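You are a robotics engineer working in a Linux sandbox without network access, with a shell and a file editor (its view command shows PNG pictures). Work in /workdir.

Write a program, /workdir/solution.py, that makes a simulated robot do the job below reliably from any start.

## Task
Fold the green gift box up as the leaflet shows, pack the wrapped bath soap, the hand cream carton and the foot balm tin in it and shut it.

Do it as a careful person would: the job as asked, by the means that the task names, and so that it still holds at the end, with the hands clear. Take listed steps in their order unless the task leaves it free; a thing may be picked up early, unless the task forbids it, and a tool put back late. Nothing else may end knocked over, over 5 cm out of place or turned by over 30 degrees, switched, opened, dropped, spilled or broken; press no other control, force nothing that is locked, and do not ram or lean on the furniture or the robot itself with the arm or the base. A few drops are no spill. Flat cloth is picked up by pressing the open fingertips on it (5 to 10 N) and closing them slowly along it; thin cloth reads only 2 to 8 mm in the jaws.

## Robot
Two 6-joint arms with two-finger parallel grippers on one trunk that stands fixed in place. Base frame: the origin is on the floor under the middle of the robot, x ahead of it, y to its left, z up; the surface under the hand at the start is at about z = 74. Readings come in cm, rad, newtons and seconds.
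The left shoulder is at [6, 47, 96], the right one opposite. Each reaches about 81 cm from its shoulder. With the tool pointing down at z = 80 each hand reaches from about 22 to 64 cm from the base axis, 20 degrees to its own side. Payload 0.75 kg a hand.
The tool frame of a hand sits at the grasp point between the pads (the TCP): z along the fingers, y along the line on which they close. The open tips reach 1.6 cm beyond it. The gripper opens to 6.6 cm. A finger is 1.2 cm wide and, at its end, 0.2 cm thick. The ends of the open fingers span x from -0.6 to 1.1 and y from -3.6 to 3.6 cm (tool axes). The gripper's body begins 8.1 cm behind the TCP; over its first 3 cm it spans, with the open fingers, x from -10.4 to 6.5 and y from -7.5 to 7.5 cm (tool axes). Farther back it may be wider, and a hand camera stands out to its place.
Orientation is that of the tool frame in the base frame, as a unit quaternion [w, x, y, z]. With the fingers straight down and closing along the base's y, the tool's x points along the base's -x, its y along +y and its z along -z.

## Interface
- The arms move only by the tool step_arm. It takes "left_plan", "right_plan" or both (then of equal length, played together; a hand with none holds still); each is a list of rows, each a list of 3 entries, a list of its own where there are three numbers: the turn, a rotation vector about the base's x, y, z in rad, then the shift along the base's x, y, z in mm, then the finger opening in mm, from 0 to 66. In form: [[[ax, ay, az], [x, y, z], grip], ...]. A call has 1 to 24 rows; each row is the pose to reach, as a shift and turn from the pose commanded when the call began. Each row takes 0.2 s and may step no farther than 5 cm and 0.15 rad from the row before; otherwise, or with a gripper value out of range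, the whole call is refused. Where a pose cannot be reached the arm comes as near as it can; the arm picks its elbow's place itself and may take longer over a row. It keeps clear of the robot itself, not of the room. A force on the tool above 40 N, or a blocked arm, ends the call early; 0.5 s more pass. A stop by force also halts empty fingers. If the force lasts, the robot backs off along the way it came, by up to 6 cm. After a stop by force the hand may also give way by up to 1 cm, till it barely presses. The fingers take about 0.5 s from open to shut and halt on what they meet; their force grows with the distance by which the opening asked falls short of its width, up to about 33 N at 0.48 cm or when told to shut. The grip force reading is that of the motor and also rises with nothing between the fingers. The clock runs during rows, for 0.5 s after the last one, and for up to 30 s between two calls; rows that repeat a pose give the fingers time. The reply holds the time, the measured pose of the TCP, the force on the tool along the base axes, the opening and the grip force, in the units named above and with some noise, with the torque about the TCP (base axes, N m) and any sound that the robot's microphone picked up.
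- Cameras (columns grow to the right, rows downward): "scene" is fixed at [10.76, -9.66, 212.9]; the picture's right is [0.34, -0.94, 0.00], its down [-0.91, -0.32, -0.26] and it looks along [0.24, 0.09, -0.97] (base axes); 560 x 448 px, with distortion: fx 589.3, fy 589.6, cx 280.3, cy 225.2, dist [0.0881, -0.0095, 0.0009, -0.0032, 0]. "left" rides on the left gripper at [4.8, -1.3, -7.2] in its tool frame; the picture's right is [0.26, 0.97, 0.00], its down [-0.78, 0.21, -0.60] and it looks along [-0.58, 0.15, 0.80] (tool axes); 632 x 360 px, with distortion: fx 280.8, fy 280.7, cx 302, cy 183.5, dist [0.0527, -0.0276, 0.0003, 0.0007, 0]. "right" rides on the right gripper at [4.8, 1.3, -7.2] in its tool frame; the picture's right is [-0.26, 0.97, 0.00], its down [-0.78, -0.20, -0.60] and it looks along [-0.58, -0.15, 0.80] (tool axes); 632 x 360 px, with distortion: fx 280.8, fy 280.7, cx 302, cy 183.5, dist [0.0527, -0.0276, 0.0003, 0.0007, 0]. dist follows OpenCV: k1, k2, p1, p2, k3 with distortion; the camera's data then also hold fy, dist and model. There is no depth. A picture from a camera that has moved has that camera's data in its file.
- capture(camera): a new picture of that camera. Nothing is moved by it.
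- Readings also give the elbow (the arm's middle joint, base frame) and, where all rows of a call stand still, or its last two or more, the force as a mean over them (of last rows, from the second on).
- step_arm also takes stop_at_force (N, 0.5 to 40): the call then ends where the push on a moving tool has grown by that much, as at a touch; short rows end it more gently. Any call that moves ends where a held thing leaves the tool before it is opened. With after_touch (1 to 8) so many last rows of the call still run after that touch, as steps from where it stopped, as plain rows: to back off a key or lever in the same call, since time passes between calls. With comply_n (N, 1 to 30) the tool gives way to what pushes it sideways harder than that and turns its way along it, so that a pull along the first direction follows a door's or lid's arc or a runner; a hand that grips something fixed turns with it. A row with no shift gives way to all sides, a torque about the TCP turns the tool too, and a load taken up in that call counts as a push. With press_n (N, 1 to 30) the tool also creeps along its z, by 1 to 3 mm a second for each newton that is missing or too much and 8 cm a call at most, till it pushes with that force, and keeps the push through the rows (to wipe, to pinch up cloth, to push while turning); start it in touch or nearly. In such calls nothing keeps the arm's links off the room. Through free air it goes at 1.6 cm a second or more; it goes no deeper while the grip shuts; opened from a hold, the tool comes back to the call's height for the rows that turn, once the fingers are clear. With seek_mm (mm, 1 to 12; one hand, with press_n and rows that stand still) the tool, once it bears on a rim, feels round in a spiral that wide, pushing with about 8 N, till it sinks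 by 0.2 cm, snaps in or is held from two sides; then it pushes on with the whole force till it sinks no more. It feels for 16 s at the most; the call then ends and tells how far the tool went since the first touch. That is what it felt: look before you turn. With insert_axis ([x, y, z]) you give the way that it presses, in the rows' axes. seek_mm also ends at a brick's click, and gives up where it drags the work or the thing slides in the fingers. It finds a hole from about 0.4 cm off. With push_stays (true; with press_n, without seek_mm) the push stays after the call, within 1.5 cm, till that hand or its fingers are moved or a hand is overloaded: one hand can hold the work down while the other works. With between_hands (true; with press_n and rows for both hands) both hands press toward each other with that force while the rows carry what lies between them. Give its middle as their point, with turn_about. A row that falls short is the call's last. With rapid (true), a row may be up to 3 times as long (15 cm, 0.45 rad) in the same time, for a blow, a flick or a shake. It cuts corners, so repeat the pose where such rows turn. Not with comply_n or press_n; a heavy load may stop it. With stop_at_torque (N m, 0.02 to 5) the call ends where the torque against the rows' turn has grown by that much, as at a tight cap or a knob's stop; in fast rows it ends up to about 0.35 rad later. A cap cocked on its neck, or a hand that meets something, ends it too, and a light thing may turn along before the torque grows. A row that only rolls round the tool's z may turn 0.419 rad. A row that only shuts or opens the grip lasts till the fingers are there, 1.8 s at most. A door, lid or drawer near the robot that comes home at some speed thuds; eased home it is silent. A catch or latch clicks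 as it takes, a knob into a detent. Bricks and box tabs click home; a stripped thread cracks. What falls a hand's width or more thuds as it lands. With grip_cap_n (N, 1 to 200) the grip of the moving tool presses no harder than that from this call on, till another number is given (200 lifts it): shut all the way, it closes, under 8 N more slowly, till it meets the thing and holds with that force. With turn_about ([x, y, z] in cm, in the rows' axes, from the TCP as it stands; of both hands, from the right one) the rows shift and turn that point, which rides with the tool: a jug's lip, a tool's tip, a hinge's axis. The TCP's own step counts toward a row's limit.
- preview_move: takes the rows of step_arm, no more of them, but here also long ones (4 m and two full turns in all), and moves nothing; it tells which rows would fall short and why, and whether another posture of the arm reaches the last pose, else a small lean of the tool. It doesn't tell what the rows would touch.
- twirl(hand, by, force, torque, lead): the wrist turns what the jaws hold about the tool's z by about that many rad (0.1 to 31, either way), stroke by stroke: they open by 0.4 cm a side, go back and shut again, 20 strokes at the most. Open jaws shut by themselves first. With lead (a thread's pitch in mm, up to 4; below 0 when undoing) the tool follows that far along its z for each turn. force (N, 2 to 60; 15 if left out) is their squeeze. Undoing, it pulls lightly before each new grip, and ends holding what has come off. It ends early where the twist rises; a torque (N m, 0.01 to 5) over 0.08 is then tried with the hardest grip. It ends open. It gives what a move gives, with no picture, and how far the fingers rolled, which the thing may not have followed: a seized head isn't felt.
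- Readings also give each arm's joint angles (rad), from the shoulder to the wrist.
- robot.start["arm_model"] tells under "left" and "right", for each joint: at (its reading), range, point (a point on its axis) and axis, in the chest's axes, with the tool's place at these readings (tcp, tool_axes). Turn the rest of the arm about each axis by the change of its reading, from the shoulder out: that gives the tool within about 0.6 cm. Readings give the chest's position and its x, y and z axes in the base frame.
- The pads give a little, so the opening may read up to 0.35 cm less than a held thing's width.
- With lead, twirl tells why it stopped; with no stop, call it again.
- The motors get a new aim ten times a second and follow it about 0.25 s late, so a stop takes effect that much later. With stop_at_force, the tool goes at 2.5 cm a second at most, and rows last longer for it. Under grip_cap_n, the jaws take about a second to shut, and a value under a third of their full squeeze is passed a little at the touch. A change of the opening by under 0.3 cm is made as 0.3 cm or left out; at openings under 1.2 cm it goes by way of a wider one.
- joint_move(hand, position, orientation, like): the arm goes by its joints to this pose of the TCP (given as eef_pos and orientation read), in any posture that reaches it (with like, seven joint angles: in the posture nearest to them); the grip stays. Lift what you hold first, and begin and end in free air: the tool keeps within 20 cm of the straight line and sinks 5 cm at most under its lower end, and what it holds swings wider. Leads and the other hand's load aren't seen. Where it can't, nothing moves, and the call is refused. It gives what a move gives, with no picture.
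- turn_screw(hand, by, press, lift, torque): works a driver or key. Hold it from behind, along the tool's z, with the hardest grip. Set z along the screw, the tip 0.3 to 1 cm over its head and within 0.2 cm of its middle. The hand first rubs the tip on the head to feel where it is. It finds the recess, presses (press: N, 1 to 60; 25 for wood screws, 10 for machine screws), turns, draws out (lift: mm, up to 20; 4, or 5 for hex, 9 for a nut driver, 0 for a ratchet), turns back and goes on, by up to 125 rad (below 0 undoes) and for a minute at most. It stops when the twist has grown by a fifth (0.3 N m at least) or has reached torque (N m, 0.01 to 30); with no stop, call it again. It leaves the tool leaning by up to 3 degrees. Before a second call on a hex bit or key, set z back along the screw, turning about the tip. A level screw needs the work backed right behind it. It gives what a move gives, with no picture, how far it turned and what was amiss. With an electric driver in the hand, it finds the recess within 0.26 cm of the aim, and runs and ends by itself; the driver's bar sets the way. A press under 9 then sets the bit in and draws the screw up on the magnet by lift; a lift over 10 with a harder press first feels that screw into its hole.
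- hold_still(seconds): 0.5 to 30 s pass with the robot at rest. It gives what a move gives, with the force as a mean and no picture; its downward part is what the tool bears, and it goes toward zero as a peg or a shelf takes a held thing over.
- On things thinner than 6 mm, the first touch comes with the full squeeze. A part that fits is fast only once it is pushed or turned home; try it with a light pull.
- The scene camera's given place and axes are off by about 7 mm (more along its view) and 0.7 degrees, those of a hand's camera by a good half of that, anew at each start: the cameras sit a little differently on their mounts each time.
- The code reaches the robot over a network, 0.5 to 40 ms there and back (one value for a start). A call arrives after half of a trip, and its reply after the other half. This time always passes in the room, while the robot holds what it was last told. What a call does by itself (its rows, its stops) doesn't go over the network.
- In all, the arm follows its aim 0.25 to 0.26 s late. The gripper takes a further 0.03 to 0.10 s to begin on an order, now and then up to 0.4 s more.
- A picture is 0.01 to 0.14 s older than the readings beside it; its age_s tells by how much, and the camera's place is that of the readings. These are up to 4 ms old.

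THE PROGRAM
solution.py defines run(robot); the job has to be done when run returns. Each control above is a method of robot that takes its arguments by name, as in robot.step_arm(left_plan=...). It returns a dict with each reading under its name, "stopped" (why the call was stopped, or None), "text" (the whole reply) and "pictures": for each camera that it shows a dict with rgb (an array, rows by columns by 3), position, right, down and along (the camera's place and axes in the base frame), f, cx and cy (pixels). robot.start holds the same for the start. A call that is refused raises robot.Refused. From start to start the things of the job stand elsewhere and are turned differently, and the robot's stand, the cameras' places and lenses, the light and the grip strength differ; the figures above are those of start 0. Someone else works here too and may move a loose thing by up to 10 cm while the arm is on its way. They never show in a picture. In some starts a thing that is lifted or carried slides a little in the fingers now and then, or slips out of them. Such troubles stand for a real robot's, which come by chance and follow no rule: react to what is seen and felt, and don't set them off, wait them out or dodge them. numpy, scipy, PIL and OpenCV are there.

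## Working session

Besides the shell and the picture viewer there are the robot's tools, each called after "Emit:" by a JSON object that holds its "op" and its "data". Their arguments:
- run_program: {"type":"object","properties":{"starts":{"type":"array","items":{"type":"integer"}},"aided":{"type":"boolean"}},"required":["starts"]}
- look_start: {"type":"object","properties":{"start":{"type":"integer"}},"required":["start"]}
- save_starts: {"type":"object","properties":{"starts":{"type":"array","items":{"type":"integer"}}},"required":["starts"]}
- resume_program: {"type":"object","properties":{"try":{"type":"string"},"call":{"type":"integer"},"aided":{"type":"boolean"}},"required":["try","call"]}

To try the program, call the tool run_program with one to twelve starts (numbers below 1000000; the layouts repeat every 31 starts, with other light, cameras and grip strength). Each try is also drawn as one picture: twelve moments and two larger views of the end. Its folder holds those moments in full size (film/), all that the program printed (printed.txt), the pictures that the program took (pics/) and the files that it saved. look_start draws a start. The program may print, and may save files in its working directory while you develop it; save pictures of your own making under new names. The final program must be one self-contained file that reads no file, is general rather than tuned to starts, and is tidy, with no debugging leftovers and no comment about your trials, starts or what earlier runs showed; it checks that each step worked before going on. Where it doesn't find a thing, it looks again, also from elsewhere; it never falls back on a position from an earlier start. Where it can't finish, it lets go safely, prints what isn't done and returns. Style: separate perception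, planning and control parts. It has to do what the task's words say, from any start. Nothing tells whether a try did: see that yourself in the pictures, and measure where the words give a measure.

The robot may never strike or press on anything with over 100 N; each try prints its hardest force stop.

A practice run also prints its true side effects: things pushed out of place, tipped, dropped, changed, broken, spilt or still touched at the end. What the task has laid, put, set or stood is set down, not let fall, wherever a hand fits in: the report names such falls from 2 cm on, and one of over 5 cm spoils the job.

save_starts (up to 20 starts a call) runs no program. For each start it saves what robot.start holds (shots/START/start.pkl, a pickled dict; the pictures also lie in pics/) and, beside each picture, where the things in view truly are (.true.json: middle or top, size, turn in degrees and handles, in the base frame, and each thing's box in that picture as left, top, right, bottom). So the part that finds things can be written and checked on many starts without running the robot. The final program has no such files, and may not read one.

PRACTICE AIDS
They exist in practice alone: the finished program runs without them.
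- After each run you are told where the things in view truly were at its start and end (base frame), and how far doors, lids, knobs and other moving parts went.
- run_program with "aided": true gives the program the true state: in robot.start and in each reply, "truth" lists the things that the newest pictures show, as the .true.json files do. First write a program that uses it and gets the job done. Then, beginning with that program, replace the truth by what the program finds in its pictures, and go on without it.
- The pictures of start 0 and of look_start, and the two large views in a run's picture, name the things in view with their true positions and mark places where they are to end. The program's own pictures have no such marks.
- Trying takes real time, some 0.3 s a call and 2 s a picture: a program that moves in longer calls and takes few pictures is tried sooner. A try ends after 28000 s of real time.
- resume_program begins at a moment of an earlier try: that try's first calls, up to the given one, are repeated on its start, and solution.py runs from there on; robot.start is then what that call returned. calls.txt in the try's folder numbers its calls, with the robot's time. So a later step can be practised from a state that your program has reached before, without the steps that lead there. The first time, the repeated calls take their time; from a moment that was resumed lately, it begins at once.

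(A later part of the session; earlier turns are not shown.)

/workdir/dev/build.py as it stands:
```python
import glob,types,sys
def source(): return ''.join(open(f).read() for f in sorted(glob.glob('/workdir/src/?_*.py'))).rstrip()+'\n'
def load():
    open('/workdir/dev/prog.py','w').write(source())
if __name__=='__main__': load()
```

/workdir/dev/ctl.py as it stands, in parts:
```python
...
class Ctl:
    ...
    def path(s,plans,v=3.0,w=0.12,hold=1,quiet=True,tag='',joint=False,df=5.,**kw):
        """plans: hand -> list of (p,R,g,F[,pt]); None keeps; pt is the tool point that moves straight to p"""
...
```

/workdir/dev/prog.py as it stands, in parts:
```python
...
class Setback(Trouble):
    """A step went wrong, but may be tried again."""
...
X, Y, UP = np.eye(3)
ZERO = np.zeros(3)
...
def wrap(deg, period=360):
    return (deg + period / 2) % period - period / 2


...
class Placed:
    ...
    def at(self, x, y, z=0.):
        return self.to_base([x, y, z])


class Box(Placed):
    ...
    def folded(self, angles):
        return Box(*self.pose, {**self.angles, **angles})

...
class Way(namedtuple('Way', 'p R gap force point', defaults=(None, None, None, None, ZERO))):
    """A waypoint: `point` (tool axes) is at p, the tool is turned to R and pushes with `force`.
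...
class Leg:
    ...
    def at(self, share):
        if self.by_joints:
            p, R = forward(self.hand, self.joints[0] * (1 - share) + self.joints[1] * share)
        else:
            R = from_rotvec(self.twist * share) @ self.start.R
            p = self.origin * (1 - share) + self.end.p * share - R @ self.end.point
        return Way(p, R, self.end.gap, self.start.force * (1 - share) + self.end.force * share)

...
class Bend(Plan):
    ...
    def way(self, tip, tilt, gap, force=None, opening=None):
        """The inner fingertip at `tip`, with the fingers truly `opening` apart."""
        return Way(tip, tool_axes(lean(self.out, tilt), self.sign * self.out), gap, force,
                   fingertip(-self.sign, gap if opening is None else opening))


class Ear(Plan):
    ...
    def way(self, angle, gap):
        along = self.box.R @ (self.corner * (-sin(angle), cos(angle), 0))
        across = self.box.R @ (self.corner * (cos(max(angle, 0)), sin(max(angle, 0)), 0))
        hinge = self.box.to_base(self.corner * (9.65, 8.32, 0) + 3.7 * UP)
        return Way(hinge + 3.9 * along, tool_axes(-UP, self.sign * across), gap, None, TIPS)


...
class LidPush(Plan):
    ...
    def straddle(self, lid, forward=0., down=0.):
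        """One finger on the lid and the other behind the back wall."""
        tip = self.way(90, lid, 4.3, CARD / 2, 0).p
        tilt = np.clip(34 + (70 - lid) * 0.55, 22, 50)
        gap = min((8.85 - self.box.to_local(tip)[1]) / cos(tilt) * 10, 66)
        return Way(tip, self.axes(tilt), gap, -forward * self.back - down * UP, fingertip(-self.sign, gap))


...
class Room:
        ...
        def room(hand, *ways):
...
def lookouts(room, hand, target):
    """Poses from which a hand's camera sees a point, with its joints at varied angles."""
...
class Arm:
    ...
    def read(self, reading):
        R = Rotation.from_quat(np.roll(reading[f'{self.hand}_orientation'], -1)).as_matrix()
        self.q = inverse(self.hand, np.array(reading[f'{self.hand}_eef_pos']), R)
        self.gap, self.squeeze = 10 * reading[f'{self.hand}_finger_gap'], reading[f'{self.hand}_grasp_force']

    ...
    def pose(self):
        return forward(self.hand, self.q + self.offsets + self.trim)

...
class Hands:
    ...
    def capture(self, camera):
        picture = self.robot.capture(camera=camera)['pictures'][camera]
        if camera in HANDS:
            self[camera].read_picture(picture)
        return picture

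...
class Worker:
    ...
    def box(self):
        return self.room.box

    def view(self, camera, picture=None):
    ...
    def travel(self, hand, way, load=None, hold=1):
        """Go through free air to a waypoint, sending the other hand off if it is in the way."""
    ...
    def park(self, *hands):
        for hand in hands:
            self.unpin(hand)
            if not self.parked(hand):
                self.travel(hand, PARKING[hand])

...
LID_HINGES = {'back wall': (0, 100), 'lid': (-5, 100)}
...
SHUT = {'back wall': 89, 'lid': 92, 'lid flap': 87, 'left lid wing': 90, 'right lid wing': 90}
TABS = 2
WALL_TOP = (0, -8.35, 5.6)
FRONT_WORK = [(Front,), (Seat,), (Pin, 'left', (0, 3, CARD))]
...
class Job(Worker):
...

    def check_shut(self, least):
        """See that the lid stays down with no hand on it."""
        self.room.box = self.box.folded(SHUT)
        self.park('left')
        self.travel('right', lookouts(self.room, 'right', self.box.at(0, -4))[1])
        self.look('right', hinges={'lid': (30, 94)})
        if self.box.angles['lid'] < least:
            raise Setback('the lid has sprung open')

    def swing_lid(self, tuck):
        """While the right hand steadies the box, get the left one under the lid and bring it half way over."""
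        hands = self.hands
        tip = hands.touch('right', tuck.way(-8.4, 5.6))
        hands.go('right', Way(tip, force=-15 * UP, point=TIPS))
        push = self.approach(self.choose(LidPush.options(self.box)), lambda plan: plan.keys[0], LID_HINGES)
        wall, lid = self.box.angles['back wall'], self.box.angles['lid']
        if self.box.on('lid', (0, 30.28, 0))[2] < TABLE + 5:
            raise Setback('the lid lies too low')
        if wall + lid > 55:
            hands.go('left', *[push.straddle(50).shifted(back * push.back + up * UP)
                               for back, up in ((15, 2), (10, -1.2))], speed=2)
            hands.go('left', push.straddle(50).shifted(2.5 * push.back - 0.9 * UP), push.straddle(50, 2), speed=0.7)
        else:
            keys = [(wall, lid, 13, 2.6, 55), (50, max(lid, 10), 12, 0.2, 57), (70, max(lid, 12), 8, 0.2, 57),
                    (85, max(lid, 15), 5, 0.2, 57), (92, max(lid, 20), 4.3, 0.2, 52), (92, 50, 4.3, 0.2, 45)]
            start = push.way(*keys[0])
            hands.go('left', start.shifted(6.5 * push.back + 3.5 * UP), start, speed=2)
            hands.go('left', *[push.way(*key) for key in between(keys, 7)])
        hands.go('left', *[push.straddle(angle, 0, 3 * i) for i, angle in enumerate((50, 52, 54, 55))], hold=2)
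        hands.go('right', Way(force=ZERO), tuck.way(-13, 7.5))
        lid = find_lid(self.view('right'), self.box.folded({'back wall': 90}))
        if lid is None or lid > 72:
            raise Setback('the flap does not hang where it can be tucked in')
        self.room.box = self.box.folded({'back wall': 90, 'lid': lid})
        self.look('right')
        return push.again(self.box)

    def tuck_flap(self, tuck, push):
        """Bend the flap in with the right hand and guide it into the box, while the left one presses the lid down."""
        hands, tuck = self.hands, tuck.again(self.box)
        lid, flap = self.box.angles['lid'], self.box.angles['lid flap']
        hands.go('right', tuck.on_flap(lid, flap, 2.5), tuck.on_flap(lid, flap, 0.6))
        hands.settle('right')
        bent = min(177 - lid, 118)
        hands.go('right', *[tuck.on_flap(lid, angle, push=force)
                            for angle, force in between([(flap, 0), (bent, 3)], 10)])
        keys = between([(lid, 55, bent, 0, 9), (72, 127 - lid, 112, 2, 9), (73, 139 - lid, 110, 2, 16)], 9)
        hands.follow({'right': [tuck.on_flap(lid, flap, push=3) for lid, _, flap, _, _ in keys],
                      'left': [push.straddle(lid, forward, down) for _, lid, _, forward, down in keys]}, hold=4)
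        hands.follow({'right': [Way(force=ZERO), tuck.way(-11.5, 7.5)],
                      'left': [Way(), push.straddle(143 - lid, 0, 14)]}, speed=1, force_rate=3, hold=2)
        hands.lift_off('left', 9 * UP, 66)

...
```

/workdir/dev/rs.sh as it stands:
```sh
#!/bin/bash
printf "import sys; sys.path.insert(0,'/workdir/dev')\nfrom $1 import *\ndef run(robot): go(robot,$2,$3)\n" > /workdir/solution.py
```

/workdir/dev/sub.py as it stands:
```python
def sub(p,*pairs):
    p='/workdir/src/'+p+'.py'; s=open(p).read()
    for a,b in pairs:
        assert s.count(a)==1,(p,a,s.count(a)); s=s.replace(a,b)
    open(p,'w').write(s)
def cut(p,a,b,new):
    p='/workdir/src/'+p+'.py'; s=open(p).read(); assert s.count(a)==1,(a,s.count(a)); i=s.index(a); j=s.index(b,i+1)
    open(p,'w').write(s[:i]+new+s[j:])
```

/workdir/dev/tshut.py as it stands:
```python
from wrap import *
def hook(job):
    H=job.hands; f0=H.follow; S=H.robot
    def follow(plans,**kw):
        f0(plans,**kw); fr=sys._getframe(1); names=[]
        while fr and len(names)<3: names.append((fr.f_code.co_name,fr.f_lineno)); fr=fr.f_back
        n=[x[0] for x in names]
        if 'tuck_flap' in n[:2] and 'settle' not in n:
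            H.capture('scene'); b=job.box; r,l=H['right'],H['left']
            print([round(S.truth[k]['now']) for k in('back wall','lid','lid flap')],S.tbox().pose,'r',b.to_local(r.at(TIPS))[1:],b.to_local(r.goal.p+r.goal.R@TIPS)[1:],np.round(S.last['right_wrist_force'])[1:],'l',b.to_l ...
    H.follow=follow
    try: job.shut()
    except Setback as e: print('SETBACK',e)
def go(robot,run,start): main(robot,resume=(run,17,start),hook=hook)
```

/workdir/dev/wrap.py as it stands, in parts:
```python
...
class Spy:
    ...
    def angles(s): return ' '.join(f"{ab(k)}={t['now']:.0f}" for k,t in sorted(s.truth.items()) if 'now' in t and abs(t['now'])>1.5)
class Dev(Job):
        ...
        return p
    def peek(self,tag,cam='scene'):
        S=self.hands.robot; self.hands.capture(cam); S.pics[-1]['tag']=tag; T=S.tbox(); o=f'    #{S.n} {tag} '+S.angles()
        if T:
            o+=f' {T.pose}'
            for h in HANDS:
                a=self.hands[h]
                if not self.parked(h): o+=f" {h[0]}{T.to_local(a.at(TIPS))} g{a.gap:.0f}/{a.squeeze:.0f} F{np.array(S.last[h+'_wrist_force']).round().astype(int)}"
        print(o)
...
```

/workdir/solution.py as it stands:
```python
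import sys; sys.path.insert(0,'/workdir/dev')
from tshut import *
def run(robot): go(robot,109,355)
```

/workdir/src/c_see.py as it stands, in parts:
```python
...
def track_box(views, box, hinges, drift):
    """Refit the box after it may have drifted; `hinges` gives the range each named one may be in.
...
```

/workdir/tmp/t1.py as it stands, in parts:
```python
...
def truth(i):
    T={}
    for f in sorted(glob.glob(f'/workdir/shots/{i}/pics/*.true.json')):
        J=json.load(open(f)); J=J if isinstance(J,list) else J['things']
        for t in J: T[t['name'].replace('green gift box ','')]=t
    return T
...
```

```bash
cd /workdir && python3 - <<'E'
import sys; sys.path.insert(0,'dev')
from sub import *
sub('g_job',("""        hands.follow({'right': [Way(force=ZERO), tuck.way(-11.5, 7.5)],
                      'left': [Way(), push.straddle(143 - lid, 0, 14)]}, speed=1, force_rate=3, hold=2)
""","""        hands.go('left', Way(hands['left'].pose()[0], force=-5 * UP))
        hands.go('right', Way(force=ZERO), tuck.way(-11.5, 7.5), speed=1)
        hands.go('left', push.straddle(143 - lid, 0, 14), speed=0.3, force_rate=3, hold=2)
"""),("bent = min(177 - lid, 118)","bent = min(172 - lid, 113)"),
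("TABS = 2\n","SPRUNG = {'back wall': 50, 'lid': 47, 'lid flap': 76}\nTABS = 2\n"))
cut('g_job','    def check_shut','    def swing_lid','''    def check_shut(self, least):
        """See that the lid stays down with no hand on it."""
        self.room.box = self.box.folded(SHUT)
        self.park('left')
        self.travel('right', lookouts(self.room, 'right', self.box.at(0, -4))[1])
        views = [self.view(camera) for camera in ('scene', 'right')]
        fits = [track_box(views, self.box, {'lid': (60, 94)}, 0.8),
                track_box(views, self.box.folded(SPRUNG), LID_HINGES, 0.8)]
        self.room.box, wrong = min(fits, key=lambda fit: fit[1])
        if wrong > 0.1 or self.box.angles['back wall'] + self.box.angles['lid'] < SHUT['back wall'] + least:
            raise Setback('the lid has sprung open')

''')
E
python3 dev/build.py; sed -i 's/    try: job.shut()/    try: job.persist(job.shut)/' dev/tshut.py; dev/rs.sh tshut 109 356
```

```text
(no output)
```

Emit:
{"op": "resume_program", "data": {"try": "109_start356", "call": 606, "aided": true}}

```text
start 356: the program ran to its end; ended at 1140 s after 45 calls; force stops 0; side effects: none; picture: runs/120_start356/film.png
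truly, at the start (base frame, cm): green gift box middle [28.3, 12.0, 74.1], turned 22.0 degrees; wrapped bath soap middle [25.7, -20.5, 75.1], turned 105.0 degrees; green gift box inside top [28.2, 12.2, 74.3], turned 22.0 degrees; hand cream carton middle [33.7, -14.7, 75.1], turned 97.0 degrees; foot balm tin middle [29.5, -33.4, 75.1], turned -138.0 degrees; green gift box front wall middle [32.5, 1.5, 74.1], turned to -0.0 degrees (shut 90.0, open 0.0); green gift box wall top middle [33.6, -1.3, 74.1], turned to -0.0 degrees (shut 90.0, open 0.0); green gift box right front ear middle [43.9, 6.1, 74.1], turned to -0.0 degrees (shut 90.0, open 0.0); green gift box right side middle [39.7, 16.6, 74.1], turned to 0.0 degrees (shut 90.0, open 0.0); green gift box inner wall middle [34.7, -4.0, 74.1], turned to -0.0 degrees (shut 90.0, open 0.0); green gift box left front ear middle [21.0, -3.0, 74.1], turned to -0.0 degrees (shut 90.0, open 0.0); green gift box left side middle [16.8, 7.5, 74.1], turned to 0.0 degrees (shut 90.0, open 0.0); green gift box back wall middle [24.1, 22.6, 74.1], turned to -0.0 degrees (shut 90.0, open 0.0); green gift box right back ear middle [35.5, 27.1, 74.1], turned to 0.0 degrees (shut 90.0, open 0.0); green gift box lid middle [20.1, 32.6, 74.1], turned to -0.0 degrees (shut 90.0, open 0.0); green gift box right lid wing middle [30.4, 37.1, 74.1], turned to 0.0 degrees (shut 90.0, open 0.0)
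truly, at the end (base frame, cm): green gift box middle [35.5, 2.4, 74.1], turned -4.0 degrees; wrapped bath soap middle [37.8, -0.9, 75.4], turned 86.0 degrees; foot balm tin middle [37.6, 7.1, 75.4], turned 173.0 degrees; green gift box back wall middle [36.1, 11.1, 76.8], turned to 87.7 degrees (shut 90.0, open 0.0); green gift box wall top middle [34.9, -5.9, 79.5], turned to 83.9 degrees (shut 90.0, open 0.0); green gift box right back ear middle [42.8, 10.2, 76.8], turned to 89.5 degrees (shut 90.0, open 0.0); green gift box front wall middle [34.9, -6.3, 76.8], turned to 89.5 degrees (shut 90.0, open 0.0); green gift box inner wall middle [34.9, -5.6, 76.9], turned to 95.3 degrees (shut 90.0, open 0.0); green gift box right front ear middle [41.6, -6.4, 76.8], turned to 89.6 degrees (shut 90.0, open 0.0); green gift box lid flap middle [35.0, -5.1, 76.8], turned to 86.1 degrees (shut 90.0, open 0.0)
truly, parts that move: green gift box front wall turns from 90 (shut) to 0 (open) degrees: -0 at the start, -0 to 90.5 on the way, 89.5 at the end; green gift box wall top turns from 90 (shut) to 0 (open) degrees: -0 at the start, -0 to 84.3 on the way, 83.9 at the end; green gift box right front ear turns from 90 (shut) to 0 (open) degrees: -0 at the start, -0 to 89.6 on the way, 89.6 at the end; green gift box right side turns from 90 (shut) to 0 (open) degrees: 0 at the start, 0 to 89.6 on the way, 89.6 at the end; green gift box inner wall turns from 90 (shut) to 0 (open) degrees: -0 at the start, -0 to 95.3 on the way, 95.3 at the end; green gift box left front ear turns from 90 (shut) to 0 (open) degrees: -0 at the start, -0 to 89.6 on the way, 89.6 at the end; green gift box left side turns from 90 (shut) to 0 (open) degrees: 0 at the start, 0 to 89.6 on the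 way, 89.6 at the end; green gift box back wall turns from 90 (shut) to 0 (open) degrees: -0 at the start, -0 to 90.6 on the way, 87.7 at the end
  plan Tuck (1,) 5.0 
  #609 approach r [35.6  2.4 -5.6] e[ 0.  -0.6 -1.2] bw=14/21 l=7/-1 trim[-0.3 -0.2  0. ]0.6 w0.005
  plan LidPush (1,) 5.0 
  #618 approach l [35.6  2.5 -5.4] e[-0.1 -0.6 -1.1] bw=18/21 l=3/-1 trim[-0.  -0.1  0.1]0.4 w0.000
  #626 swing_lid r [35.6  2.5 -5.5] e[ 0.  -0.6 -1.2]  trim[-0.1 -0.4  0.2]0.8 w0.054
[90, 56, 72] [35.6  3.1 -4.3] r [-8.6 13. ] [-8.3 13.1] [-3.  2.] l [7.8 5.9] [0. 7.]
[90, 58, 128] [35.6  3.1 -4.1] r [-5.5 11.1] [-5.5 11. ] [-7.  2.] l [7.9 5.8] [1. 6.]
[91, 79, 123] [35.6  3.1 -4.5] r [-6.8  5.8] [-6.8  6.3] [-3. -2.] l [7.7 5.3] [13. 26.]
[87, 82, 116] [35.6  3.1 -4.1] r [-6.8  5.8] [-6.8  6.3] [-2. -1.] l [8.1 5.4] [-4.  2.]
[87, 80, 93] [35.6  3.2 -4.2] r [-11.4   7.6] [-11.5   7.5] [ 3. -3.] l [8.2 5.4] [-4.  2.]
[91, 92, 89] [35.6  3.2 -4.2] r [-11.4   7.6] [-11.5   7.5] [ 3. -2.] l [7.9 4.8] [ 9. 21.]
travel err [0.5 0.6 0.6] [-0.1  0.1 -0.1]
#651 [34s] bw=88 fw=90 iw=95 lbe=90 lfe=90 llw=90 ls=90 l=94 lf=86 rbe=90 rfe=90 rlw=90 rs=90 wt=84
```

```bash
cd /workdir && python3 - <<'E'
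import sys; sys.path.insert(0,'dev')
from sub import *
sub('g_job',("Way(hands['left'].pose()[0], force=-5 * UP)","Way(hands['left'].pose()[0], force=-7 * UP)"))
s=open('dev/wrap.py').read()
s=s.replace("    def peek(self,tag","""    def tuck_flap(self,tuck,push):
        H=self.hands; f0=H.follow; S=H.robot; out=[]
        def follow(plans,**kw):
            f0(plans,**kw); fr=sys._getframe(1); n=[fr.f_code.co_name,fr.f_back.f_code.co_name]
            if 'tuck_flap' in n and 'settle' not in n and 'back wall' in S.truth:
                H.capture('scene'); S.pics[-1]['tag']='tuck'; out.append('%d/%d'%(S.truth['back wall']['now']+S.truth['lid']['now']-90,S.truth['lid flap']['now']))
        H.follow=follow; print('  tuck from',self.box.angles['lid'])
        try: super().tuck_flap(tuck,push)
        finally: H.follow=f0; print('  tuck',*out)
    def check_shut(self,least):
        try: super().check_shut(least)
        finally: print('  check',self.box.pose,'%.0f %.0f'%(self.box.angles['back wall'],self.box.angles['lid']),np.round(prog.WRONG[-2:],3).tolist(),self.hands.robot.angles())
    def peek(self,tag""",1)
open('dev/wrap.py','w').write(s)
E
python3 dev/build.py; printf "import sys; sys.path.insert(0,'/workdir/dev')\nfrom wrap import *\ndef run(robot): main(robot,quiet=True)\n" > solution.py; cp -r src src_121
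```

```text
(no output)
```

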